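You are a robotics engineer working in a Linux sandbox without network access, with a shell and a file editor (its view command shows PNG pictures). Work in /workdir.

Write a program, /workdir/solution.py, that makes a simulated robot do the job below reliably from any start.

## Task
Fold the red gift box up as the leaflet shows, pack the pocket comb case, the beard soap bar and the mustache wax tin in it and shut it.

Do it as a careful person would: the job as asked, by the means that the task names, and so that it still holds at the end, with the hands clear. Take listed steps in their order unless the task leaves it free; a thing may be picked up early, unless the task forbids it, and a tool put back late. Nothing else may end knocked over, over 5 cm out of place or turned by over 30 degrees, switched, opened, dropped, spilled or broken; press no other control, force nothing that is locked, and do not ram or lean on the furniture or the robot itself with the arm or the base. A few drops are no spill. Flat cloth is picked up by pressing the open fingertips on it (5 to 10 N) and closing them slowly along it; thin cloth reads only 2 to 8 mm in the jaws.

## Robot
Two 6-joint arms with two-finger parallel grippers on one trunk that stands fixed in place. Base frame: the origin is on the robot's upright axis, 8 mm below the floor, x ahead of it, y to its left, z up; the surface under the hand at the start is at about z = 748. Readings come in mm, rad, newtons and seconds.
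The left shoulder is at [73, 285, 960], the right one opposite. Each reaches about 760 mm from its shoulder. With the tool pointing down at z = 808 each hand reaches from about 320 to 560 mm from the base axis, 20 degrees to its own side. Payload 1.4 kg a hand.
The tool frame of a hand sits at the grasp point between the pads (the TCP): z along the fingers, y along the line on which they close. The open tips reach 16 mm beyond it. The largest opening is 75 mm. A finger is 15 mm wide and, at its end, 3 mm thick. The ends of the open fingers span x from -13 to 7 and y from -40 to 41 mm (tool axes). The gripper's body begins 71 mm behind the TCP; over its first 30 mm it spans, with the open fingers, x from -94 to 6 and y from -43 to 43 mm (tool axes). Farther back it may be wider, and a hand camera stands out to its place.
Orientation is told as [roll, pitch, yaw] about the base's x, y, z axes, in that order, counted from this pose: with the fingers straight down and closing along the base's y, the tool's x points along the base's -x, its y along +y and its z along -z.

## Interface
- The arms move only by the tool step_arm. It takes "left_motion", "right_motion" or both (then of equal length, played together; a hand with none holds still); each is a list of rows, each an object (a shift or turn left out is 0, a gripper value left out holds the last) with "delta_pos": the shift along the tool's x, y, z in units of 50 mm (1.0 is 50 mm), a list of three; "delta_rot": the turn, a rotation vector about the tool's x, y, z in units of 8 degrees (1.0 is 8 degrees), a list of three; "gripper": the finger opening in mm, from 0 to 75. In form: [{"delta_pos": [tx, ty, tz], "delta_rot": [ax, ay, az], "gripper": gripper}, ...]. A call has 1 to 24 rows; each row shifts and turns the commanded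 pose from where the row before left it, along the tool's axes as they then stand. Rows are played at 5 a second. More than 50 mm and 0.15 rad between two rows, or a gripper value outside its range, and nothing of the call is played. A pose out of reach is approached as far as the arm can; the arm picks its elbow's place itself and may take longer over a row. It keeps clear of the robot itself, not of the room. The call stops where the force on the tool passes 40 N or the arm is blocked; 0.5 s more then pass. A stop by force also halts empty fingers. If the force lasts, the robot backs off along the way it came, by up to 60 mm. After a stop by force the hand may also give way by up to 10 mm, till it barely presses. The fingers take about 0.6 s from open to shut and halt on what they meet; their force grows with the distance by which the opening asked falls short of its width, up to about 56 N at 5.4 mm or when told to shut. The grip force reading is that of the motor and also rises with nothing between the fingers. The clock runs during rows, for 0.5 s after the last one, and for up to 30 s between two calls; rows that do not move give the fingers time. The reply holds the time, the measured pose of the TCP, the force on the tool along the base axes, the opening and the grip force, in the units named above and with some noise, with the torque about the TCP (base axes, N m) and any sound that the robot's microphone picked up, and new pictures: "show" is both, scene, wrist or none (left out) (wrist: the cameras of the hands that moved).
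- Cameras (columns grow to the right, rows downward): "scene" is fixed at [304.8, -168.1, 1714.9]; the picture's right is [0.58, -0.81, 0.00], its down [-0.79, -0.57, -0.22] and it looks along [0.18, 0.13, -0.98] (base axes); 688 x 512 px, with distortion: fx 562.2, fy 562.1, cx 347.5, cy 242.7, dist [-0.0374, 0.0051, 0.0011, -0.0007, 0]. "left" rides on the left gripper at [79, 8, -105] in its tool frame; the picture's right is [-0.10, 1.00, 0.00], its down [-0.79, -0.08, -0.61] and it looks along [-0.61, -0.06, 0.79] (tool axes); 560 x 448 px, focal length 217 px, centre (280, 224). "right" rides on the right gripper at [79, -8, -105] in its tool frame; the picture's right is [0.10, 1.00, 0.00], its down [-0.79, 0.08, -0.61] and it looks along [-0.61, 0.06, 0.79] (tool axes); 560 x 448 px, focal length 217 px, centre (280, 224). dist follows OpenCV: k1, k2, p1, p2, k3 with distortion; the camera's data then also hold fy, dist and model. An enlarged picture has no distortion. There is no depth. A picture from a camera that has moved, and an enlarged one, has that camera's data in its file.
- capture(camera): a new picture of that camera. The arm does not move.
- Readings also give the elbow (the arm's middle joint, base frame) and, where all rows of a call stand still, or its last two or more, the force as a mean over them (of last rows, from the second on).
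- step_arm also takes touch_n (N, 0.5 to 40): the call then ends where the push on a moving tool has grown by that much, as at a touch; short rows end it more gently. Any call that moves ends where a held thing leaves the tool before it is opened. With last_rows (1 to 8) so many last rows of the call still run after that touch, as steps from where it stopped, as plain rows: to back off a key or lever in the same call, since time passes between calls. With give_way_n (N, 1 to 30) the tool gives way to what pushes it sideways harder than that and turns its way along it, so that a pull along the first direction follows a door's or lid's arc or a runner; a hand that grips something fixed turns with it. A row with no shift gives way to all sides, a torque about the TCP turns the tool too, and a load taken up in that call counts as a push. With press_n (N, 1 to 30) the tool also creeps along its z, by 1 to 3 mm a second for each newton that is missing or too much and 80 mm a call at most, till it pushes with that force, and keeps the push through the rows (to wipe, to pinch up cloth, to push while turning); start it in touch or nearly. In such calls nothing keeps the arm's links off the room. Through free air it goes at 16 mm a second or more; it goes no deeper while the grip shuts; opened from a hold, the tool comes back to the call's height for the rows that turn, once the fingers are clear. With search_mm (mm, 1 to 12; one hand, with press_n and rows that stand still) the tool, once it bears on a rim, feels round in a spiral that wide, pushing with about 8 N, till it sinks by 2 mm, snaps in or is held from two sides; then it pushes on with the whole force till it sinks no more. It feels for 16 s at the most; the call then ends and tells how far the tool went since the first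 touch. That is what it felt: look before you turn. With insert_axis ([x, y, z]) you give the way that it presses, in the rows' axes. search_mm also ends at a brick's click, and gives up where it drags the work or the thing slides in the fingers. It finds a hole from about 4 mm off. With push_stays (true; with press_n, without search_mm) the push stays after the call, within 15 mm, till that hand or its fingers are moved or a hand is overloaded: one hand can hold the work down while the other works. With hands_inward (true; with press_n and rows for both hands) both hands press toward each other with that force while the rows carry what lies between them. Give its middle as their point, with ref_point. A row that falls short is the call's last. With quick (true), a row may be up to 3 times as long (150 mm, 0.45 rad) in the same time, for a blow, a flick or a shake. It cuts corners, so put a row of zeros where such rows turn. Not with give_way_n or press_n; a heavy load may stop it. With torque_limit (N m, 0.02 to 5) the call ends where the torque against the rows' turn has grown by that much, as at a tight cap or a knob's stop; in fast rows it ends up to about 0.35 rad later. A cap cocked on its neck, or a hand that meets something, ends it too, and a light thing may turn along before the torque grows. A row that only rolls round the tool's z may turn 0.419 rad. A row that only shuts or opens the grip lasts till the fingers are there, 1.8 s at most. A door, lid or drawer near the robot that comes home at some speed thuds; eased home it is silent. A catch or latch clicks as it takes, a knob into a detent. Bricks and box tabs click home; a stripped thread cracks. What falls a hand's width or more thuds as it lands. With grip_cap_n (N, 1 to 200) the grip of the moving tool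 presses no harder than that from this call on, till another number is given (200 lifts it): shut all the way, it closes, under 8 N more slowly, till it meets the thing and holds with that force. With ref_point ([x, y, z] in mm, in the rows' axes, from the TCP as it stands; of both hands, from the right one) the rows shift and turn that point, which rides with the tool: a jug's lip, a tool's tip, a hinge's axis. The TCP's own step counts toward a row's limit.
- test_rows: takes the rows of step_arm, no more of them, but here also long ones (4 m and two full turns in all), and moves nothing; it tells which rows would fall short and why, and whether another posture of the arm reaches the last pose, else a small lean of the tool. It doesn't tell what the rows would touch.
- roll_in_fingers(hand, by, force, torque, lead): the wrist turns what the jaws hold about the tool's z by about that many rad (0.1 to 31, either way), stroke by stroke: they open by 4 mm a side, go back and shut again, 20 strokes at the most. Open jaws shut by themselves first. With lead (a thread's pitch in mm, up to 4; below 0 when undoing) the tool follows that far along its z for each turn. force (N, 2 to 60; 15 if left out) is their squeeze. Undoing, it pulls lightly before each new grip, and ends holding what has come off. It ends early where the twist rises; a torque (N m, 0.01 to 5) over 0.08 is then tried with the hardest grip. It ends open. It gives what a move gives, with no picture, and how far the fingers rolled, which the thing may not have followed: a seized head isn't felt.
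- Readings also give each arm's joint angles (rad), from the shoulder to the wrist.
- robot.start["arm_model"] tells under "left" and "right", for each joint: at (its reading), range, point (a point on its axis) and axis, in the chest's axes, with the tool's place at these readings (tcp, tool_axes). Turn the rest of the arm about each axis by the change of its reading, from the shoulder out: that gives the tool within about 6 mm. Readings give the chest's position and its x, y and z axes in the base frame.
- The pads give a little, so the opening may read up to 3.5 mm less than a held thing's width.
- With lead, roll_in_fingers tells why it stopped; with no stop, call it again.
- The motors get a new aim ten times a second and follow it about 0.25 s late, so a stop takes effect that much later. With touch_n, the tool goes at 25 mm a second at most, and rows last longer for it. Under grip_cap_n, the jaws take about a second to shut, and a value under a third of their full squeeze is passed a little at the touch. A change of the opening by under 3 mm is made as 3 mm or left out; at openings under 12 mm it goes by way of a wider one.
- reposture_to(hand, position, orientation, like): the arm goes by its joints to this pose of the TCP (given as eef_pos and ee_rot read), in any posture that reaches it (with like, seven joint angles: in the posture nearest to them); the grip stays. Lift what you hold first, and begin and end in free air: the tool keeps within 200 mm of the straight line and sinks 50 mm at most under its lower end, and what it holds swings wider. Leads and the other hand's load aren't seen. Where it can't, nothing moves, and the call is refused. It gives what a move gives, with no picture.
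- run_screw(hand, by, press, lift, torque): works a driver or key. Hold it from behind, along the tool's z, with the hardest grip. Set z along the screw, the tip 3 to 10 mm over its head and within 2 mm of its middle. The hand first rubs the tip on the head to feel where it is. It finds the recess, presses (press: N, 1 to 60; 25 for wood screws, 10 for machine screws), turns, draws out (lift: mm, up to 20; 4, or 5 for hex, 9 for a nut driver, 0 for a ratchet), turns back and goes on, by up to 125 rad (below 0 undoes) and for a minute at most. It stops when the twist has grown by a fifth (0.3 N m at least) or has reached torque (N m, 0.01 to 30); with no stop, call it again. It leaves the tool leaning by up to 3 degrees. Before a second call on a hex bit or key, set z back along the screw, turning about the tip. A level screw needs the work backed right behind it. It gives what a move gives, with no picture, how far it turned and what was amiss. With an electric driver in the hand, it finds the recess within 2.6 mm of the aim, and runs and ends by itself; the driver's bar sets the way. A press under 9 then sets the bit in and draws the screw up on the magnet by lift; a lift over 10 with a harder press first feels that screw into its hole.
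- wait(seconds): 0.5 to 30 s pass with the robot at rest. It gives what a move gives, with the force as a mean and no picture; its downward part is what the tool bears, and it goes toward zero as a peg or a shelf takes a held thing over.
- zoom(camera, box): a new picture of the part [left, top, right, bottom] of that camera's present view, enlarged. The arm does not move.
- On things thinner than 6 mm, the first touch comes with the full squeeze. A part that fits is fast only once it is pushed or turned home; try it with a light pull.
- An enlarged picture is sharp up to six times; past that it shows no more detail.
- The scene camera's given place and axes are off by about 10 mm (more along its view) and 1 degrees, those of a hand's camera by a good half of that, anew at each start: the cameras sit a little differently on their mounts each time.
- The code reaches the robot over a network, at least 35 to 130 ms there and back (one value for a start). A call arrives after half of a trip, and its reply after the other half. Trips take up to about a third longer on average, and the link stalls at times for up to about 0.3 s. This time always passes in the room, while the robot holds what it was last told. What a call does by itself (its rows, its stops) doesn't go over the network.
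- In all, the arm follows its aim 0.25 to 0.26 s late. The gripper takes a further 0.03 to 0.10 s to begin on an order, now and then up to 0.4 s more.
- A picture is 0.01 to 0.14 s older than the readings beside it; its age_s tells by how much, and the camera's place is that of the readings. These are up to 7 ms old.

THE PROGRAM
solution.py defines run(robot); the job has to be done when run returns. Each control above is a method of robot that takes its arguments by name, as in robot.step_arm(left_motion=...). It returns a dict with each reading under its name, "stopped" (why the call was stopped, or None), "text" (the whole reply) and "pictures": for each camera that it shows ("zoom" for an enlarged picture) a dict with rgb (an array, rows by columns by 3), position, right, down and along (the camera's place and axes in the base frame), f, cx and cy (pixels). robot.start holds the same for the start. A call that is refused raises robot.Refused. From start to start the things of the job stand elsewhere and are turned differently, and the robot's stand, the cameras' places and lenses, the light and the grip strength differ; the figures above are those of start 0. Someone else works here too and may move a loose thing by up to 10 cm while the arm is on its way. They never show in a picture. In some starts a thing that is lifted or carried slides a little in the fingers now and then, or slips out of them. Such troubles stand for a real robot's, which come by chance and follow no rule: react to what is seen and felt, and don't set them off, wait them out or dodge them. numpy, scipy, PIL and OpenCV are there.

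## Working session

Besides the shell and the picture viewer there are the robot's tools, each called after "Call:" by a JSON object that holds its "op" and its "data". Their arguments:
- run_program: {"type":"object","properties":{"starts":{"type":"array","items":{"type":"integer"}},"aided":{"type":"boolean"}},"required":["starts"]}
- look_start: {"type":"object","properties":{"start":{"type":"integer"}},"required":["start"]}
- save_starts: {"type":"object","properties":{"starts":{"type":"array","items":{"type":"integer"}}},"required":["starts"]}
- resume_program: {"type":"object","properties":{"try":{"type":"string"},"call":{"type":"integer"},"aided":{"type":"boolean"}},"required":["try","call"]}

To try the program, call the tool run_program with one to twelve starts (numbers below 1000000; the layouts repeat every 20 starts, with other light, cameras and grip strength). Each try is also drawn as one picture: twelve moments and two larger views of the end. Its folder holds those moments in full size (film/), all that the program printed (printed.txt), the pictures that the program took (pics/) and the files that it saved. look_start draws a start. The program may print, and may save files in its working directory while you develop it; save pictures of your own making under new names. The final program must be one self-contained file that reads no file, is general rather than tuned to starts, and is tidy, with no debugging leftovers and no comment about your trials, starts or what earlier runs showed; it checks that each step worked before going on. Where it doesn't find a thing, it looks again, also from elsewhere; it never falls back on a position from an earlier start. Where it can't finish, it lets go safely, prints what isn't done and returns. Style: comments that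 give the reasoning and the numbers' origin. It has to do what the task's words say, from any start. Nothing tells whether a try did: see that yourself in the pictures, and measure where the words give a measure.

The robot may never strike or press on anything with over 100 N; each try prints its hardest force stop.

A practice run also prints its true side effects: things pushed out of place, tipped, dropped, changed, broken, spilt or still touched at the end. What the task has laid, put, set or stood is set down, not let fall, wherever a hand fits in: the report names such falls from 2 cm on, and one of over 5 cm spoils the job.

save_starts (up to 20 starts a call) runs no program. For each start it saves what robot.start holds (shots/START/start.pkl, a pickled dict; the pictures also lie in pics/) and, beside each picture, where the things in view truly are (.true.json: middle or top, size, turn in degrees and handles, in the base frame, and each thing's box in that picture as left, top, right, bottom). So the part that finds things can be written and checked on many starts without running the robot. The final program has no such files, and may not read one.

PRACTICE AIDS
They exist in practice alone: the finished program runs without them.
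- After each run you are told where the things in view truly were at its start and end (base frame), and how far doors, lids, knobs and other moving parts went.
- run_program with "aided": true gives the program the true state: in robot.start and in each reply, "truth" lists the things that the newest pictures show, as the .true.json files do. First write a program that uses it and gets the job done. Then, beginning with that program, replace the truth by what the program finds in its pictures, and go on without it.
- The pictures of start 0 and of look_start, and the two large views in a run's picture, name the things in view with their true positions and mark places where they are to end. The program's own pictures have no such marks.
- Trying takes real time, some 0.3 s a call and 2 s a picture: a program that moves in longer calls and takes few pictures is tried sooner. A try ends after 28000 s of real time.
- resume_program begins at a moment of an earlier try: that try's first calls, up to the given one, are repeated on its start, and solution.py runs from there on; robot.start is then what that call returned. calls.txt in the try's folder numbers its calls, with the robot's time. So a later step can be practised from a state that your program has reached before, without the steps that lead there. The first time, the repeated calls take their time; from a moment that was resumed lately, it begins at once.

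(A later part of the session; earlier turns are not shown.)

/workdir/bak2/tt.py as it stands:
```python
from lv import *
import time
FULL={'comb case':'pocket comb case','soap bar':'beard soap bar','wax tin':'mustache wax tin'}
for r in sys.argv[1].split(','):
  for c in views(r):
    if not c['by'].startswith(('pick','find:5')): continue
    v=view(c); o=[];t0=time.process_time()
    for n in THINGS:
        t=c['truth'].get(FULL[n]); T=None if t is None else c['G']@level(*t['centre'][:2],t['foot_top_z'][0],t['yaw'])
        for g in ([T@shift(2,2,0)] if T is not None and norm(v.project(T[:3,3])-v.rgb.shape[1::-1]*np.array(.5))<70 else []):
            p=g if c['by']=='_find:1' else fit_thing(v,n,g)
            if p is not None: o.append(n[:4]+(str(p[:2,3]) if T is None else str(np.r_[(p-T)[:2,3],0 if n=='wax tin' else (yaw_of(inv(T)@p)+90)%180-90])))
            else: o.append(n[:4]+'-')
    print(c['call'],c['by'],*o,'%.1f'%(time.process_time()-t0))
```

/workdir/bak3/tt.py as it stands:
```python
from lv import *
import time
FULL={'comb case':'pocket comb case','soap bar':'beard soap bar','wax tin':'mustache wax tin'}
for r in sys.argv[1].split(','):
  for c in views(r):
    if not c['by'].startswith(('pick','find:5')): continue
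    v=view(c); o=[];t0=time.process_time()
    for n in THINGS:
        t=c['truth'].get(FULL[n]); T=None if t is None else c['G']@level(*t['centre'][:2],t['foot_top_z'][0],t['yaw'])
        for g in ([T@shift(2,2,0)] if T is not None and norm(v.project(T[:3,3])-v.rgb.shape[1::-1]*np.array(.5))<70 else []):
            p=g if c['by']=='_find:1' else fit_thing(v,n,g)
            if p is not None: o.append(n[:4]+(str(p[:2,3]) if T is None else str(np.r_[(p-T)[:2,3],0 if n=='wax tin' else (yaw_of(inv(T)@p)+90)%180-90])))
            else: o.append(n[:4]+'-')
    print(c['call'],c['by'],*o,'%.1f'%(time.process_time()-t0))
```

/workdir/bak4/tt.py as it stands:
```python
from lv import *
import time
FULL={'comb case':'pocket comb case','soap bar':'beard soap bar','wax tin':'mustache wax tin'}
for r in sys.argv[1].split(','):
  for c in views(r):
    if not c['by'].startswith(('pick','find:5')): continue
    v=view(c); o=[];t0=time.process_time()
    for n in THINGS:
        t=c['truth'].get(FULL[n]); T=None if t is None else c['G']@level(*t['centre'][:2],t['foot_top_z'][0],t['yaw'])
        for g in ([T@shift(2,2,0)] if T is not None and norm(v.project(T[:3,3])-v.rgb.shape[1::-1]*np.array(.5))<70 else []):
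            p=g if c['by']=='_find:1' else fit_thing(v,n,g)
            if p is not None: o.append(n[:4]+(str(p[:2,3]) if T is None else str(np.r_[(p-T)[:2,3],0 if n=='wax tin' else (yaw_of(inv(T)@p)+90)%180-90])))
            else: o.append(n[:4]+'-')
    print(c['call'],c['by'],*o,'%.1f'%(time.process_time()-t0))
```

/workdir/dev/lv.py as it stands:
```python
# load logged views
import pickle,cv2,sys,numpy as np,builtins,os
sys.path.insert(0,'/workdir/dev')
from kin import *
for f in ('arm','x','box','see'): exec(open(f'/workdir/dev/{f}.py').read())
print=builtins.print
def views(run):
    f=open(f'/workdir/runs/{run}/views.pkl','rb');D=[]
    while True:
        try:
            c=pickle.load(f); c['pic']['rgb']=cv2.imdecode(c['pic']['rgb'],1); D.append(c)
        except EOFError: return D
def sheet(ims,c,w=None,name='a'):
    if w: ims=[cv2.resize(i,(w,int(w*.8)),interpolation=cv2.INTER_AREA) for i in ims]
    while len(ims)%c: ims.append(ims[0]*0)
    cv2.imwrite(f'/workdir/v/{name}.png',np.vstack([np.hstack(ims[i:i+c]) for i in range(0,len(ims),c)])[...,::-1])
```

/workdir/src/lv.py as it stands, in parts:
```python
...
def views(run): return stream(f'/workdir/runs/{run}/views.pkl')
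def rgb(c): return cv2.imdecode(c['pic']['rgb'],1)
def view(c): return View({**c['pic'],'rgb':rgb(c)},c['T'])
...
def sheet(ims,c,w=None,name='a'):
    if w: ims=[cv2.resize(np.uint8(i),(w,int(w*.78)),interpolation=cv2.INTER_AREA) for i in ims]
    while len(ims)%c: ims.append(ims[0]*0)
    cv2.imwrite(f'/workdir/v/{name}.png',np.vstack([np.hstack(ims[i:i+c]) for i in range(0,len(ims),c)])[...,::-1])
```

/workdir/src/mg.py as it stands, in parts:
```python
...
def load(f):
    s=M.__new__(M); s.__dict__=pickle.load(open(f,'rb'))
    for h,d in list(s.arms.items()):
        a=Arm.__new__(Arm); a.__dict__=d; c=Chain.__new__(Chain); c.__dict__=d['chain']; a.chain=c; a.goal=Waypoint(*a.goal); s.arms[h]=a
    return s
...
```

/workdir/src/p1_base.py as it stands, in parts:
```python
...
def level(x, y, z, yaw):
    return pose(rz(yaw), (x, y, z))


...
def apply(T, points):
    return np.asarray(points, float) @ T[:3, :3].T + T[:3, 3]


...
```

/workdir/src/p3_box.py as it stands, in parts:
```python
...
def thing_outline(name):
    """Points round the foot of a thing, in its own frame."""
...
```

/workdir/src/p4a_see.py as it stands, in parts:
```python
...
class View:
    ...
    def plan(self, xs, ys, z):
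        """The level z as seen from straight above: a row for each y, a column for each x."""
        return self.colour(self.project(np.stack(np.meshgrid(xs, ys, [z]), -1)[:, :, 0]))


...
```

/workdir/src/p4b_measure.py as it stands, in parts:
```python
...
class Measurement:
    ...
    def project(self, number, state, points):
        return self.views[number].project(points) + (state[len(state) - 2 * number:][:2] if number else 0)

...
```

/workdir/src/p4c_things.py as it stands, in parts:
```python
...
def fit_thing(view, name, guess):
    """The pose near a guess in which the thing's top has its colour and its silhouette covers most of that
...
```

```bash
cd /workdir/src; cat p8_job.py; cat dev.py; cat res.sh; cat ed.py
```

```text
# ---------------------------------------------------------------------------- the job

class Job(Packer):
    """The order of the steps, each with its check."""

    STATION = 391       # x of the box: nearer, the hand cameras meet the trunk; farther, the wrists meet their limits
    # The farthest that the hands get behind the box; the leading hand's side has u > 0.
    BEHIND = [(146, 200, 25), (295, 240, 62), (353, 227, 36), (-229, 158, 28)]

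    def __init__(self, robot):
        super().__init__(robot)
        self.places = {}            # where each thing was last seen
        self.lead = 'right'         # the hand that works behind the box

    def back_off(self):
        """After a stop: set down what is held, loosen the jaws and draw the hands back along their fingers."""
        if self.carrying:
            with suppress(Trouble):
                self.put_back()
        for hand in HANDS:
            here = self.here(hand)
            u, _, z = here.pose[:3, 3]
            if hand in self.way_out or z > 215 or (u > 220 and z > 100):
                continue
            loose = here._replace(jaws=min(75, self.arms[hand].width + 10))
            for way in -50 * here.pose[:3, 2] + (0, 0, 15), (10, 0, 40), (40, 0, 10):
                with suppress(Trouble):
                    self.go(hand, *[loose] * 3, beside(loose, *way), step=10, grip_cap_n=200)
                    break

    def get_clear(self):
        for _ in range(3):
            with suppress(Trouble):
                return self.withdraw()
            self.back_off()
        raise Failure('the hands cannot get clear of the box')

    def until(self, what, done, action, hand=None, tries=3, **expected):
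        """Do the action, draw back and look, until the check passes.  expected: the folds it should leave."""
        for attempt in range(tries + 1):
            if done():
                return
            if attempt == tries:
                raise Failure(f'could not {what}')
            try:
                action()
            except Trouble as trouble:
                print(f'{what}: {trouble}')
                self.back_off()
            self.get_clear()
            self.inspect({crease(hand, name): angle for name, angle in expected.items()})

    def bend(self, hand, action, least, tries=3, settle=False, **expected):
        """Repeat a fold until the first of the named panels keeps at least that angle."""
        def attempt():
            if settle:
                self.settle_box()
            action(hand)

        name = next(iter(expected))
        self.until(f'fold the {crease(hand, name)}', lambda: self.angle(hand, name) >= least, attempt,
                   hand, tries, **expected)

    def lock(self, hand, *names):
        """These creases stay square from now on, and are no longer measured."""
        self.locked |= {crease(hand, name) for name in names}
        self.folds.update(dict.fromkeys(self.locked, 90.))

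    def slide(self, x=STATION, slack=8):
        """Bring the box square before the robot, its middle at that x."""
        goal = level(x, 0, self.box[2, 3], -90)
        self.until('slide the box into place', lambda: alike(self.box, goal, 15, .06) and abs(self.box[0, 3] - x) < slack,
                   lambda: self.drag(goal), tries=14)

    def farthest(self, wanted, points, hand='right'):
        """The x for the box, up to the wanted one, at which those points on that hand's side clear the leaflet."""
        while leaflet_room(self.leaflet, apply(level(wanted, 0, self.box[2, 3], -90) @ MIRROR[hand], points)) < 12:
            wanted -= 2
        return wanted

    def settle_box(self):
        """Put the box where the hands can work behind it, if the folding has shoved it away."""
        self.slide(self.farthest(385, np.vstack([self.edges(), self.BEHIND]), self.lead), slack=13)

    def clear_table(self):
        self.places = {name: self.find(name) for name in THINGS}
        for name in sorted(THINGS, key=lambda n: -abs(self.places[n][1, 3])):
            if self.in_the_way(name, self.places[name]):
                self.until(f'move the {name} aside', lambda: not self.in_the_way(name, self.locate(name)),
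                           lambda: self.put_aside(name), tries=6)
        self.withdraw()

    def locate(self, name):
        self.places[name] = self.find(name)
        return self.places[name]

    def lift_back_wall(self):
        self.lead = max('right', 'left', key=lambda hand: self.farthest(385, self.BEHIND, hand))
        self.slide(self.farthest(335, RIM))
        self.folding = True
        self.lift_wall('back')

    def lift_wall(self, wall):
        def attempt(hand):
            self.bend(hand, lambda h: self.pop_ear(h, wall), 22, tries=6, **{wall + '_ear': 33})
            self.raise_wall(hand, wall)

        self.bend(self.lead, attempt, 28, **{wall: 40, wall + '_ear': 36})
        self.until(f'flatten the {wall} ear', lambda: self.angle(self.lead, wall + '_ear') < 19,
                   lambda: self.flatten_ear(self.lead, wall), self.lead, **{wall + '_ear': 12})

    def lift_front_wall(self):
        self.slide(self.farthest(self.STATION + 12, self.edges()), slack=7)     # the front ear lies nearest to the trunk
        self.lift_wall('front')

    def stand_long_walls(self):
        self.bend(self.lead, self.stand_back, 85, settle=True, back=92, back_ear=-4)
        self.bend(self.lead, self.stand_front, 85, settle=True, front=91, front_ear=-5)

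    def fold_ears(self):
        for hand in self.lead, OTHER[self.lead]:
            self.bend(hand, self.fold_back_ear, 85, settle=True, back_ear=93)
            self.bend(hand, self.fold_front_ear, 85, settle=True, front_ear=93)
        # Folding its ears may leave a wall leaning out.  They would then stand too high for the sides to close over.
        self.bend(self.lead, lambda hand: self.stand_back(hand, 94, 3), 85, settle=True, back=89)
        self.bend(self.lead, lambda hand: self.stand_front(hand, 94, 3), 85, settle=True, front=89)

    def fold_side(self, hand):
        clicks = self.clicks        # each side has two tabs
        self.slide()
        self.until(f'lift the {hand} side', lambda: self.side_lift(hand) > 22, lambda: self.pop_side(hand),
                   hand, 8, top=8, inner=24)
        self.bend(hand, self.raise_side, 35, outer=46, top=8, inner=33)
        self.until(f'latch the {hand} side', lambda: self.clicks >= clicks + 2, lambda: self.latch_side(hand),
                   hand, 4, outer=90, top=90, inner=90)
        self.lock(hand, 'outer', 'top', 'inner', 'front_ear', 'back_ear')

    def fold_left_side(self):
        self.fold_side('left')

    def fold_right_side(self):
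        self.fold_side('right')
        self.lock(None, 'front', 'back')

    def is_packed(self, name):
        self.locate(name)
        u, v, _ = np.abs(apply(self.in_box(name), thing_outline(name))).max(0)
        return u < 88 and v < 60

    def pack_things(self):
        self.slide()
        for name in THINGS:
            self.until(f'pack the {name}', lambda: self.is_packed(name), lambda: self.pack(name), tries=6)

    def make_room_for_flaps(self):
        def has_room(name):
            self.locate(name)
            return not self.crowding(name).any()

        for name in THINGS:     # setting one down may have shoved another one
            self.until(f'ease the {name} inward', lambda: has_room(name), lambda: self.ease_inward(name))

    def fold_flaps(self):
        self.slide()
        for hand in HANDS:
            self.bend(hand, self.fold_wing, 85, wing=92)
        self.bend('right', self.fold_tuck, 60, tuck=73)

    def shut_lid(self):
        def attempt(hand):      # with its flap outside the box, the lid springs back to 55 degrees or less
            self.bend(hand, self.tuck_in, 62, tries=4, lid=78, tuck=95)
            self.press_lid(hand)

        self.slide()
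        self.bend('right', self.lower_lid, 38, lid=48, tuck=73)
        for hand in HANDS:
            self.lock(hand, 'wing')
        self.bend('right', attempt, 87, lid=90)

    STEPS = ('calibrate', 'clear_table', 'lift_back_wall', 'lift_front_wall', 'stand_long_walls', 'fold_ears',
             'fold_left_side', 'fold_right_side', 'pack_things', 'make_room_for_flaps', 'fold_flaps', 'shut_lid')


def run(robot):
    job = Job(robot)
    for number, step in enumerate(job.STEPS):
        try:
            getattr(job, step)()
        except (Trouble, Failure) as reason:
            print(f'Stopped: {reason}.  Not done:', ', '.join(job.STEPS[number:]).replace('_', ' '))
            with suppress(Failure):
                job.back_off()
                job.get_clear()
            return
    print('The box is folded, packed and shut.')

# ======================= development layer (never part of the final file) =======================
import pickle,builtins,sys,time,traceback
np.set_printoptions(suppress=True,precision=1,linewidth=200)
def print(*a):
    for f in ('o.txt','trace.txt'): builtins.print(*a,file=open(f,'a'))
def trace(*a): builtins.print(*a,file=open('trace.txt','a'))
GEO=pickle.load(open('/workdir/dev/truthgeo.pkl','rb'))[0]
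FULL={'comb case':'pocket comb case','soap bar':'beard soap bar','wax tin':'mustache wax tin'}
def short(k): return ''.join({'left':'L','right':'R','front':'f','back':'b','lid':'l','tuck':'tk','front_ear':'fe','back_ear':'be','outer':'o','top':'t','inner':'i','wing':'w'}[w] for w in k.split())
def tkey(n): return n.replace('lid wing','wing').replace('wall top','top').replace(' wall','').replace(' ear','_ear').replace(' flap','')
def tfolds(s):
    T={tkey(n[13:]):t for n,t in s.truth.items() if 'now' in t}; A={n:t['now'] for n,t in T.items()}
    def tilt(n):
        a=s.box[:3,:3].T@T[n]['axis']*(1 if 'left' in n else -1); return np.degrees(np.arctan2(a[2],a[1]))
    for n in T:
        if 'back_ear' in n: A.setdefault('back',tilt(n))
        if 'front_ear' in n: A.setdefault('front',-tilt(n))
    for n in T:
        if 'wing' in n: A.setdefault('lid',(tilt(n)+90)%360-90-A.get('back',91 if s.folds['back']>60 else s.folds['back']))
    return A
def tbox(s):
    X=[];Y=[];yaw=None
    for n,t in s.truth.items():
        if n=='red gift box': X.append([0,0]);Y.append(t['centre'][:2]); yaw=t['yaw']; s.__dict__.setdefault('tz',t['foot_top_z'][0])
        if n[13:] in ('front wall','back wall','left outer wall','right outer wall'): X.append(GEO[n[13:]+':pivot']);Y.append(t['pivot'][:2])
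    if yaw is None: return None
    X=np.array(X);Y=np.array(Y);a=X-X.mean(0);b=Y-Y.mean(0); c,n=cos_sin(yaw)
    R=rz(np.degrees(np.arctan2((a[:,0]*b[:,1]-a[:,1]*b[:,0]).sum()+3000*n,(a*b).sum()+3000*c)))
    return s.G@pose(R,np.r_[Y.mean(0)-R[:2,:2]@X.mean(0),s.tz])
def titem(s,n):
    t=s.truth.get(FULL[n]); return None if t is None else s.G@level(*t['centre'][:2],t['foot_top_z'][0],t['yaw'])
def rel(A,B): D=inv(A)@B; return np.r_[D[:2,3],yaw_of(D)]
class Dev(Job):
    G=np.eye(4); calls=0; truth={}; shown={}; nview=0; tag=''; CHEAT=()
    def call(s,control,**a):
        r=Job.call(s,control,**a); s.calls+=1; s.reply={k:v for k,v in r.items() if k!='pictures'}
        new={t['name']:t for t in r.get('truth',[])}; s.truth={**s.truth,**new} if control=='zoom' else new
        for l in r['text'].split('\n'):
            if l.startswith(('stopped','heard')) or 'out of reach' in l: (trace if 'held thing' in l and not s.carrying else print)('  !!',s.calls,where(),l[:170].replace('; the commanded pose is now the measured one',''))
        return r
    def state(s,hands):
        B=tbox(s); A=tfolds(s); ch={k:v for k,v in A.items() if abs(v-s.shown.get(k,0))>(.4 if v<6 else 1.5)}; s.shown={**s.shown,**ch}
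        trace(s.calls,where(),*['%s%s g%.0f F%s'%(h[0].upper(),s.own(h,s.arms[h].tip()).pose[:3,3],s.arms[h].width,np.int32(np.round((inv(s.box@MIRROR[h]))[:3,:3]@s.reply.get(h+'_wrist_force',(0,0,0))))) for h in hands],
            '' if B is None or np.abs(rel(s.box,B)).max()<1.5 else 'box%s'%rel(s.box,B),*["%s=%.*f"%(short(k),int(abs(v)<6),v) for k,v in sorted(ch.items())],
            *['%s%s t%s'%(n[:4],np.int32(np.round(apply(inv(s.arms[THINGS[n].hand].tip())@s.G,s.truth[FULL[n]]['centre']))),s.truth[FULL[n]].get('tilt')) for n in THINGS if s.carrying and FULL[n] in s.truth and norm(titem(s,n)[:3,3]-s.arms[THINGS[n].hand].tip()[:3,3])<40])
    SLOW=()
    def go(s,hand,*a,**k):
        if where() in s.SLOW:
            for x in a: Job.go(s,hand,x,**k); s.hand_view(OTHER[hand],s.arms[hand].tip()[:3,3],90); s.hand_view(hand,s.arms[hand].tip()[:3,3],70); s.state([hand])
            raise Failure('slow')
        Job.go(s,hand,*a,**k); s.state([hand]+[OTHER[hand]]*bool(k.get('other')))
    def wait(s,t): Job.wait(s,t); s.state([])
    def log(s,cam,v):
        pic=s.lastpic; pickle.dump(dict(call=s.calls,cam=cam,by=where(),pic={**pic,'rgb':cv2.imencode('.jpg',pic['rgb'],[1,96,cv2.IMWRITE_JPEG_SAMPLING_FACTOR,cv2.IMWRITE_JPEG_SAMPLING_FACTOR_444])[1]},T=v.T,box=s.box,G=s.G,truth=s.truth,tips={h:a.tip() for h,a in s.arms.items()},widths={h:a.width for h,a in s.arms.items()}),open('views.pkl','ab')); return v
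    def scene_view(s,*a): return s.log('scene',Job.scene_view(s,*a))
    def hand_view(s,h,*a): return s.log(h,Job.hand_view(s,h,*a))
    def calibrate(s):
        Job.calibrate(s); B=tbox(s)
        if B is not None: s.G=s.box@inv(B)
        print('cal',s.calls,'box',s.box[:3,3],'%.0f'%yaw_of(s.box),'gauge',None if B is None else (s.box-B)[:3,3],'leaflet',None if s.leaflet is None else rel(np.eye(4),s.leaflet))
    def inspect(s,creases):
        B0,F0=s.box,dict(s.folds); o=''; s.truth={}
        try: Job.inspect(s,creases)
        finally:
            B=tbox(s); A=tfolds(s)
            if B is not None: o='err%s'%rel(B,s.box) if np.abs(rel(B,s.box)).max()>2 else ''
            pickle.dump(dict(call=s.calls,creases=creases,box0=B0,folds0=F0,box=s.box,folds=dict(s.folds),tbox=B,tfolds=A,tag=s.tag,locked=set(s.locked)),open('insp.pkl','ab'))
            print(s.calls,s.tag,*['mv%s'%np.int32(rel(B0,s.box))]*int(np.abs(rel(B0,s.box)).max()>3),*[o]*bool(o),*['sh%.2f'%s.share]*int(s.share<.72),*['%s=%.0f%s'%(short(k),v,'(%.0f)'%A[k] if abs(A.get(k,v)-v)>4 else '') for k,v in sorted(s.folds.items()) if k in creases or (abs(v-F0[k])>6 or abs(A.get(k,v)-v)>8) and k[-3:] not in('top','ner')])
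    def find(s,n):
        T=Job.find(s,n); A=titem(s,n); trace('find',n,rel(np.eye(4),T))
        if A is not None and norm((T-A)[:2,3])>5: print('  find err',n,(T-A)[:2,3])
        if s.folds['back']>60 and abs(rel(s.box,T)[0])<100: print('  in',n[:4],np.int32(rel(s.box,T)))
        return T
    def save(s,name):
        d={k:v for k,v in s.__dict__.items() if k not in('robot','views','lastpic')}; d['arms']={h:{**a.__dict__,'goal':tuple(a.goal),'chain':a.chain.__dict__} for h,a in s.arms.items()}; d['way_out']={}
        pickle.dump(d,open(name+'.pkl','wb')); print('--',name,s.calls)
def where():
    f=sys._getframe(1)
    while f and (f.f_code.co_name in ('call','play','go','wait','state','swing','settle','log','scene_view','hand_view','<listcomp>','<lambda>','enter','leave')): f=f.f_back
    return '%s:%d'%(f.f_code.co_name,f.f_lineno-f.f_code.co_firstlineno) if f else '?'
_mf=Measurement.fit
def _m(s,*a): r=_mf(s,*a); Dev.share=r[2]; return r
Measurement.fit=_m
_vi=View.__init__
def _v(s,p,T): Dev.lastpic=p; _vi(s,p,T)
View.__init__=_v
def _tagged(n):
    f=getattr(Job,n)
    def g(s,*a,**k): s.tag=n+''.join(' '+x[0] for x in a if isinstance(x,str)); return f(s,*a,**k)
    setattr(Dev,n,g)
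for _n in 'drag ease_inward put_aside pack pop_ear raise_wall flatten_ear stand_back stand_front fold_back_ear fold_front_ear pop_side raise_side latch_side fold_wing fold_tuck lower_lid tuck_in press_lid'.split(): _tagged(_n)
def load(robot,f):
    s=Dev.__new__(Dev); s.__dict__=pickle.load(open(f,'rb')); s.robot=robot; s.__dict__.pop('share',0)
    for h,d in list(s.arms.items()):
        a=Arm.__new__(Arm); a.__dict__=d; c=Chain.__new__(Chain); c.__dict__=d['chain']; a.chain=c; a.goal=Waypoint(*a.goal); s.arms[h]=a
    return s
RESUME=UNTIL=None
def run(robot):
    steps=Job.STEPS; t0=time.time()
    if RESUME: s=min((load(robot,f) for f in __import__('glob').glob('/workdir/runs/%s*/%s.pkl'%RESUME)),key=lambda s:np.mean([norm(np.subtract(t['centre'],s.truth[t['name']]['centre'])) for t in robot.start['truth'] if 'centre' in t and t['name'] in s.truth])); steps=steps[steps.index(RESUME[1])+1:]
    else: s=Dev(robot)
    try:
        for step in steps:
            getattr(s,step)(); s.save(step)
            if step==UNTIL: break
        else: print('DONE')
    except (Trouble,Failure) as e: print('FAILED',s.calls,repr(e),[f'{f.name}:{f.lineno}' for f in traceback.extract_tb(e.__traceback__)][1:])
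    except Exception: print('CRASH',traceback.format_exc())
    with suppress(Failure): s.back_off(); s.get_clear()
    print('real %.0f s'%(time.time()-t0))
# sh res.sh 118 : outcome of each try, troubles, and repeated actions
for d in /workdir/runs/$1_*; do echo "== ${d##*start} $(grep -E '^(DONE|FAILED|CRASH)' $d/o.txt | cut -c1-120) $(grep -E '^-- ' $d/o.txt | tail -1) | $(grep -E '^[0-9]+ [a-z]' $d/o.txt | awk '{print $2 (length($3)==1?$3:"")}' | uniq -c | awk '$1>1 && ($2!="drag" || $1>3){printf "%sx%s ",$2,$1}')"
grep -vE '^([0-9]+ |--|cal|real|DONE|FAILED|  in |  find err)|heard: click, click' $d/o.txt | cut -c1-130 | uniq | head -6
grep -q DONE $d/o.txt || grep -E '^[0-9]+ ' $d/o.txt | tail -${2:-4} | cut -c1-130; done
def sub(f,a,b):
    s=open(f).read(); assert a in s,(f,a); open(f,'w').write(s.replace(a,b))
def cut(f,a,b,new):
    s=open(f).read(); i=s.index(a); j=s.index(b,i) if b else len(s); open(f,'w').write(s[:i]+new+s[j:])
```

```bash
cd /workdir/src; sh res.sh 124; for s in 56 57; do echo ==== $s; sed -n '/-- fold_right_side/,/-- make_room/p' /workdir/runs/124_start$s*/o.txt; done
```

```text
== 40 DONE -- shut_lid 1114 | 
== 41 DONE -- shut_lid 1086 | 
== 44 DONE -- shut_lid 1185 | 
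== 48 DONE -- shut_lid 1000 | packcx2 
pack the comb case: the comb case had to be drawn within reach
== 50 DONE -- shut_lid 1138 | 
== 53 DONE -- shut_lid 1098 | 
== 54 DONE -- shut_lid 1155 | packcx3 
pack the comb case: the comb case is no longer where it was
pack the comb case: the comb case had to be drawn within reach
== 55 DONE -- shut_lid 1176 | put_asidewx2 
move the wax tin aside: the wax tin had to be drawn within reach
== 56 DONE -- shut_lid 1174 | put_asidewx3 ease_inwardwx3 
move the wax tin aside: the wax tin is no longer where it was
  !! 107 put_aside:18 stopped in row 6 (left hand): the held thing left the tool
move the wax tin aside: stopped in row 6 (left hand): the held thing left the tool; the commanded pose is now the measured one
== 57 DONE -- shut_lid 1262 | packwx5 
pack the wax tin: the wax tin is no longer where it was
pack the wax tin: the wax tin is not in the jaws
== 59 DONE -- shut_lid 1228 | put_asidewx2 packwx2 fold_tuckrx2 
  !! 125 put_aside:18 stopped in row 11 (left hand): the held thing left the tool
move the wax tin aside: stopped in row 11 (left hand): the held thing left the tool; the commanded pose is now the measured one
pack the wax tin: the wax tin is no longer where it was
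== 63 DONE -- shut_lid 1221 | put_asidesx2 dragx6 packwx2 
move the soap bar aside: the soap bar had to be drawn within reach
  !! 1030 pack:10 stopped in row 7 (left hand): the held thing left the tool
pack the wax tin: stopped in row 7 (left hand): the held thing left the tool; the commanded pose is now the measured one
==== 56
-- fold_right_side 809
861 pack c mv[  0 -12  -4] sh0.62
  in comb [  13  -11 -177]
896 pack s mv[0 3 0] err[ 0.5  2.5 -0.3] sh0.63
  in soap [ 23  28 178]
  find err wax tin [ 0.8 -5.3]
939 pack w mv[7 1 0] err[-0.2  2.6 -0.3] sh0.66
  in wax  [-51  23  94]
-- pack_things 942
  in comb [  13  -17 -173]
  in soap [ 27  29 179]
  in wax  [-51  23  94]
974 ease_inward w err[-0.4  2.4 -0.2] sh0.66
  in wax  [-51  24  94]
1000 ease_inward w err[-0.4  2.5 -0.3] sh0.65
  in wax  [-50  24  94]
1022 ease_inward w err[-0.2  2.1 -0.3] sh0.64
  in wax  [-48  26  94]
-- make_room_for_flaps 1025
==== 57
-- fold_right_side 867
909 pack c mv[  0 -13  -1] sh0.68
  in comb [ 13 -14 177]
946 pack s mv[0 3 0] sh0.71
  in soap [  27   26 -179]
  find err wax tin [-1.9 -4.8]
pack the wax tin: the wax tin is no longer where it was
964 pack w sh0.70
pack the wax tin: the wax tin is not in the jaws
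996 pack w sh0.71
pack the wax tin: the wax tin is not in the jaws
1026 pack w sh0.71
pack the wax tin: the wax tin is not in the jaws
1058 pack w sh0.71
1098 pack w mv[5 0 0]
  in wax  [-41  24  92]
-- pack_things 1101
  in comb [  12  -17 -179]
  in soap [  30   26 -179]
  in wax  [-41  24  92]
-- make_room_for_flaps 1110
```

```bash
cd /workdir/runs; d=$(ls -d 124_start57*); awk '$1>=946 && $1<=1085 || /^find wax/' $d/trace.txt | cut -c1-170 | tail -60; echo; d=$(ls -d 124_start56*); awk '$1>=915 && $1<=1000' $d/trace.txt | cut -c1-170 | head -40
```

```text
find wax tin [470.4 344.4   0. ]
946 pack s mv[0 3 0] sh0.71
find wax tin [470.4 344.4   0. ]
957 pick:11 L[346.1  76.2  39.1] g75 F[ 1  1 -1] 
959 back_off:13 L[369.5  57.3  91.1] g75 F[-1  0 -1] 
960 withdraw:6 L[383.9  46.9 103.5] g75 F[0 1 0] 
964 pack w sh0.70
find wax tin [540. 312.   0.]
973 pick:11 L[319.1 146.3  36.4] g75 F[ 0 -2  0] 
975 pick:17 L[316.8 145.4  71.8] g75 F[2 0 0] 
981 pick:11 L[333.6 141.6  37.9] g75 F[ 1  0 -1] 
987 pick:21 L[332.7 139.4  15.7] g75 F[0 2 0] 
988 pick:22 L[332.6 140.    7.2] g75 F[0 0 0] 
991 back_off:13 L[356.3 121.3  56.9] g11 F[-1  0 -1] 
992 withdraw:6 L[370.7  81.  103.4] g11 F[ 1  2 -1] 
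996 pack w sh0.71
find wax tin [543. 297.   0.]
1005 pick:11 L[303.1 149.9  36.7] g75 F[ 0 -1 -1] 
1007 pick:17 L[300.8 150.2  72.9] g75 F[1 1 0] 
1013 pick:11 L[319.6 143.5  37.7] g75 F[-1 -1  0] 
1017 pick:21 L[317.3 144.5  14.2] g75 F[ 0  1 -1] 
1018 pick:22 L[316.8 144.2   5.1] g75 F[-1 -1  0] 
1021 back_off:13 L[339.2 124.3  57.6] g10 F[ 0  0 -1] 
1022 withdraw:6 L[354.2  84.5 104.2] g10 F[ 0  1 -1] 
1026 pack w sh0.71
find wax tin [549.6 282.6   0. ]
1035 pick:11 L[289.4 158.8  37.2] g75 F[0 2 0] 
1037 pick:17 L[287.1 156.8  72.8] g75 F[-1 -2  0] 
1043 pick:11 L[302.4 155.2  38.6] g75 F[0 2 0] 
1049 pick:21 L[301.9 153.6  13.5] g75 F[ 1  2 -1] 
1050 pick:22 L[301.3 154.6   7.7] g75 F[ 0 -3  2] 
1053 back_off:13 L[323.1 136.2  58.2] g56 F[-1 -1 -1] 
1054 withdraw:6 L[339.1  90.6 105.1] g56 F[1 3 0] 
1058 pack w sh0.71
find wax tin [548. 281.   0.]
1067 pick:11 L[287.3 157.8  39.8] g75 F[-1 -2  0] 
1073 pick:21 L[296.9 153.9  14.3] g75 F[1 0 0] 
1074 pick:22 L[296.7 156.2   8.9] g75 F[ 0 -1  2] 
1077 pack:6 L[295.4 151.1  59.3] g50 F[ 0 -1 -2]  wax [-8  0  3] t1
1083 pack:10 L[32.5 14.3 87.6] g50 F[-1  1  0]  wax [-8  0  3] t12
find wax tin [401.  39.   0.]
find wax tin [401.  39.   0.]

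915 pick:22 L[360.    9.6   7.2] g75 F[-1  0  1] box[-0.1 -2.5  0.2]
918 pack:6 L[358.8   8.3  66.1] g50 F[ 0  1 -1] box[-0.1 -2.5  0.2] wax [-4  0  0] t0
924 pack:10 L[36.3 11.7 86.1] g50 F[ 0  1 -1] box[-0.1 -2.5  0.2] wax [-6  1  0] t13
929 pack:11 L[37.1 19.1 38.6] g50 F[-1  1 -1] box[-0.1 -2.5  0.2] wax [-6  1  0] t13
930 pack:12 L[39.4 17.  27.5] g50 F[ 1 -1  2] box[-0.1 -2.5  0.2] wax [-5  1  1] t14
931 let_go:4 L[40.3 20.2 21.8] g50 F[ 1 -1  7] box[ 0.3 -2.2  0.3] wax [-6  3  1] t19
932 let_go:6 L[38.4 18.1 13.7] g58 F[0 0 1] box[ 7.3 -1.   0.2]
933 let_go:7 L[37.6 18.9 39.9] g58 F[ 0  0 -1] box[ 7.3 -1.   0.2]
934 pack:19 L[36.6 -8.8 91.7] g0 F[-2  1  0] box[ 7.3 -1.   0.2]
935 withdraw:6 L[223.  -11.  105.5] g0 F[-2  2  0] box[ 7.3 -1.   0.2]
939 pack w mv[7 1 0] err[-0.2  2.6 -0.3] sh0.66
953 hold_wall:4 R[112.8 -43.2  90.9] g0 F[2 1 1] box[-0.  -2.5  0.3]
958 hold_wall:5 R[ 71.7 -41.2  68.9] g0 F[0 0 1] box[-0.  -2.5  0.3]
959 bear_down:1 R[ 72.3 -43.4  60. ] g0 F[ 1 -1  5] box[-0.  -2.5  0.3]
960 bear_down:4 R[ 72.7 -43.4  58.3] g0 F[ 0  0 12] box[-0.  -2.5  0.3]
962 ease_inward:7 L[49.4 -4.2 87.3] g0 F[ 2 -1  0] box[ 0.3 -2.6  0.3]
967 ease_inward:8 L[46.1 23.8 28.2] g0 F[ 1 -1 -1] box[ 0.1 -2.7  0.3]
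968 ease_inward:9 L[47.2 -2.  89.1] g0 F[-1  2 -1] box[ 0.3 -2.6  0.3] Ri=90
969 withdraw:6 L[222.3  -3.4 104.8] g0 F[-1  2  0] box[-0.  -2.5  0.3] Rt=91
970 withdraw:6 R[225.8 -34.4 104.4] g0 F[ 0 -1  1] box[ 0.3 -2.6  0.3]
974 ease_inward w err[-0.4  2.4 -0.2] sh0.66
979 hold_wall:4 R[113.3 -44.1  90. ] g0 F[1 1 1] box[ 0.1 -2.4  0.2]
984 hold_wall:5 R[ 71.8 -43.5  67.9] g0 F[ 0 -1 -1] box[ 0.1 -2.4  0.2]
985 bear_down:1 R[ 72.4 -44.8  60.1] g0 F[-1 -2  3] box[ 0.1 -2.4  0.2]
986 bear_down:4 R[ 73.  -44.5  58.1] g0 F[ 0 -1 13] box[ 0.1 -2.4  0.2]
988 ease_inward:7 L[48.7 -4.  87.4] g0 F[ 3 -2  0] box[ 0.4 -2.4  0.2]
993 ease_inward:8 L[45.7 25.1 26.3] g0 F[-1  0  0] box[ 0.3 -2.5  0.3]
994 ease_inward:9 L[46.5 -0.1 89.8] g0 F[0 1 0] box[ 0.4 -2.4  0.2] Ri=88 Rt=92
995 withdraw:6 L[222.2  -5.3 104.1] g0 F[-1  1  0] box[ 0.1 -2.4  0.2]
996 withdraw:6 R[225.3 -35.1 104.9] g0 F[-1 -1  1] box[ 0.4 -2.4  0.2]
1000 ease_inward w err[-0.4  2.5 -0.3] sh0.65
```

```bash
cd /workdir/src; cat lv.py; cat th.py; python3 th.py "124*"
```

```text
# offline access to logged views
import pickle,cv2,sys,glob,os,numpy as np
exec(''.join(open(f).read() for f in sorted(glob.glob('/workdir/src/p[0-9]*.py'))))
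np.set_printoptions(suppress=True,precision=1,linewidth=200)
def stream(p):
    if not os.path.exists(p): return []
    f=open(p,'rb');D=[]
    while True:
        try: D.append(pickle.load(f))
        except EOFError: return D
def views(run): return stream(f'/workdir/runs/{run}/views.pkl')
def rgb(c): return cv2.imdecode(c['pic']['rgb'],1)
def view(c): return View({**c['pic'],'rgb':rgb(c)},c['T'])
def insp(run):
    V=views(run); I=stream(f'/workdir/runs/{run}/insp.pkl')
    for i in I: i['views']=[v for v in V if v['call']<=i['call'] and v['by'].startswith(('inspect','survey'))][-3:]; i['run']=run
    return I
def sheet(ims,c,w=None,name='a'):
    if w: ims=[cv2.resize(np.uint8(i),(w,int(w*.78)),interpolation=cv2.INTER_AREA) for i in ims]
    while len(ims)%c: ims.append(ims[0]*0)
    cv2.imwrite(f'/workdir/v/{name}.png',np.vstack([np.hstack(ims[i:i+c]) for i in range(0,len(ims),c)])[...,::-1])
# true places of the things in the box after each action: python3 th.py "118_*"
from lv import *
FULL={'c':'pocket comb case','s':'beard soap bar','t':'mustache wax tin'}
for r in sorted(glob.glob('/workdir/runs/'+sys.argv[1])):
    last={};o=[]
    for i in insp(r.split('/')[-1]):
        if i['tbox'] is None or i['folds']['right outer']<80: continue
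        c=i['views'][-1]
        for n,N in FULL.items():
            t=c['truth'].get(N)
            if t is None: continue
            D=inv(i['tbox'])@c['G']@level(*t['centre'][:2],0,t['yaw']); p=np.r_[D[:2,3],0 if n=='t' else (yaw_of(D)+90)%180-90]
            if abs(p[0])<90 and np.abs(p-last.get(n,999)).max()>2.5: last[n]=p; o.append('%s:%s(%.0f,%.0f%s)'%(i['tag'].split()[0].replace('pack',''),n,*p[:2],'' if n=='t' else ',%.0f'%p[2]))
    print(r.split('/')[-1].replace('start',''),*o)
124_40 :c(13,-25,-5) :c(13,-28,-6) :s(24,24,2) :s(27,24,4) :t(-48,23) ease_inward:c(13,-18,-5) ease_inward:t(-49,26) ease_inward:t(-39,24)
124_41 :c(12,-15,-3) :c(12,-18,-3) :s(25,32,-0) :t(-48,27) ease_inward:t(-38,27) fold_wing:c(9,-20,-2)
124_44 :c(12,-19,-2) :c(9,-28,-7) :s(27,26,0) :s(33,28,3) :t(-42,22)
124_48 :c(12,-26,-0) :c(11,-29,-2) :s(26,26,-1) :s(30,26,2) :t(-45,20)
124_50 :c(12,-22,-2) :c(11,-27,-3) :s(28,26,1) :s(32,28,0) :t(-45,23) fold_tuck:t(-45,20)
124_53 :c(10,-27,-0) :s(27,23,1) :t(-45,28) fold_tuck:s(30,24,1) lower_lid:c(8,-28,-3)
124_54 :c(11,-20,-1) :c(10,-24,-4) :s(29,25,1) :t(-43,24)
124_55 :c(13,-28,6) :c(12,-31,4) :s(26,23,2) :c(8,-32,3) :s(30,24,2) :t(-47,27) ease_inward:c(6,-21,6)
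124_56 :c(13,-10,3) :s(24,31,-1) :c(13,-15,7) :s(27,32,-0) :t(-52,27) ease_inward:t(-49,28)
124_57 :c(14,-14,-3) :s(28,27,-0) :c(13,-17,0) :t(-43,26)
124_59 :c(10,-24,-2) :c(9,-27,-4) :s(25,24,2) :s(28,24,3) :t(-45,21)
124_63 :c(19,-22,7) :c(18,-29,3) :s(30,27,-0) :c(15,-29,2) :t(-43,18) tuck_in:s(33,29,-1)
```

```bash
cd /workdir/src; cat > e.py <<'E'
from lv import *
run=[r.split('/')[-1] for r in glob.glob('/workdir/runs/124_start57*')][0]
ims=[]
for c in views(run):
    if 950<c['call']<1075 and c['cam']=='left' and c['by'].startswith('pick'):
        v=view(c); t=c['truth'].get('mustache wax tin')
        if t is None: print(c['call'],'none'); continue
        A=c['G']@level(*t['centre'][:2],t['foot_top_z'][0],0)
        P=fit_thing(v,'wax tin',A)
        print(c['call'],A[:3,3],None if P is None else P[:3,3], t.get('tilt'))
        im=rgb(c).copy()
        for T,col in ((A,(0,255,0)),(P,(255,0,255))):
            if T is not None:
                for p in v.project(apply(T,thing_outline('wax tin')+(0,0,18))): cv2.circle(im,tuple(np.int32(p)),2,col,-1)
        ims.append(im)
sheet(ims,4,450)
E
OMP_NUM_THREADS=1 python3 e.py
```

```text
958 [542.7 315.9 750.2] None 0
974 [542.7 315.9 750.2] [536.  324.8 750.2] 0
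982 [542.7 315.9 750.2] [533.5 327.8 750.2] 0
1006 [545.8 300.9 750.2] [537.7 311.4 750.2] 0
1014 [545.8 300.9 750.2] [537.3 311.8 750.2] 0
1036 [551.9 286.  750.2] [545.5 295.3 750.2] 0
1044 [551.9 286.  750.2] [545.5 294.5 750.2] 0
1068 [551.  284.  750.2] [545.9 291.9 750.2] 0
```

View /workdir/v/a.png

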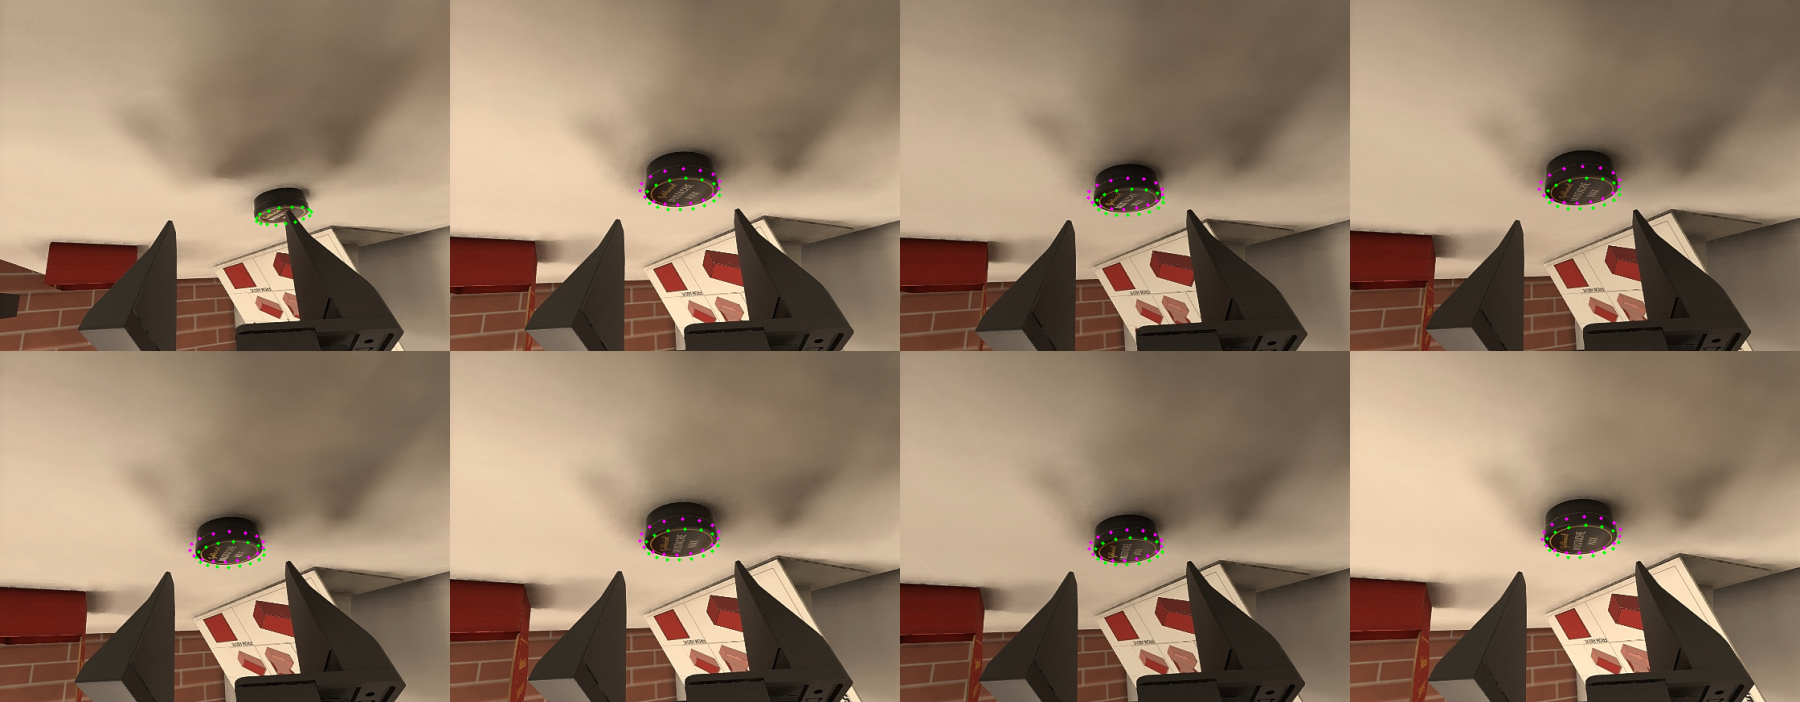

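```bash
cd /workdir/src; cat tt.py; ls /workdir/runs | awk -F_ '{print $1}' | uniq -c | tail -22; nproc
```

```text
from lv import *
R=[]
for r in sorted(glob.glob('/workdir/runs/'+sys.argv[1])):
  for c in views(r.split('/')[-1]):
    if not c['by'].startswith(('pick','find:5','find:10')): continue
    for n,N in {'comb case':'pocket comb case','soap bar':'beard soap bar','wax tin':'mustache wax tin'}.items():
        t=c['truth'].get(N)
        if t is None or n[0] not in sys.argv[2]: continue
        v=view(c); T=c['G']@level(*t['centre'][:2],t['foot_top_z'][0],t['yaw'])
        if norm(v.project(T[:3,3])-v.rgb.shape[1::-1]*np.array(.5))<70:
            p=fit_thing(v,n,T@shift(2,2,0)); R.append((99 if p is None else round(float(norm((p-T)[:2,3])),1),r[-11:],c['call'],c['cam'],n[0]))
for cam in 0,1:
    S=sorted(x for x in R if (x[3]=='scene')==cam); print(len(S),S[len(S)//2][0],S[int(len(S)*.9)][0],[(x[0],x[1][-2:],x[2]) for x in S[-7:]])
      1 101
      1 102
      1 103
      1 104
      1 105
      1 106
      8 107
      1 110
     10 111
      1 112
      1 113
      1 114
      1 115
      1 116
     10 117
     10 118
      1 119
      1 120
      1 121
     10 122
      1 123
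     12 124
2
```

```bash
cd /workdir/src; cat > e.py <<'E'
from lv import *
D=[]
for r in sorted(glob.glob('/workdir/runs/1[0-2]*')):
  for c in views(r.split('/')[-1]):
    if not c['by'].startswith(('pick','find:5','find:10')): continue
    t=c['truth'].get('mustache wax tin')
    if t is None: continue
    v=view(c); T=c['G']@level(*t['centre'][:2],t['foot_top_z'][0],0)
    if norm(v.project(T[:3,3])-v.rgb.shape[1::-1]*np.array(.5))<70:
        D.append(dict(pic=c['pic'],T=c['T'],A=T,run=r[-11:],call=c['call'],cam=c['cam'],size=t['size']))
pickle.dump(D,open('/workdir/dev/tins.pkl','wb')); print(len(D),sum(d['cam']=='scene' for d in D),{tuple(d['size']) for d in D})
E
OMP_NUM_THREADS=1 python3 e.py
cat > e2.py <<'E'
from lv import *
D=pickle.load(open('/workdir/dev/tins.pkl','rb'))
ims=[]
for c in [d for d in D if d['cam']!='scene'][::3][:28]+[d for d in D if d['cam']=='scene'][::9][:28]:
    v=view(c); A=c['A']; g=np.arange(-45,45,.5)
    ims.append(v.plan(A[0,3]+g,A[1,3]+g,A[2,3]+18)*1.3)
sheet([np.uint8(np.clip(i,0,255)) for i in ims],8)
E
OMP_NUM_THREADS=1 python3 e2.py
```

```text
410 267 {(51.0, 51.0, 18.0)}
```

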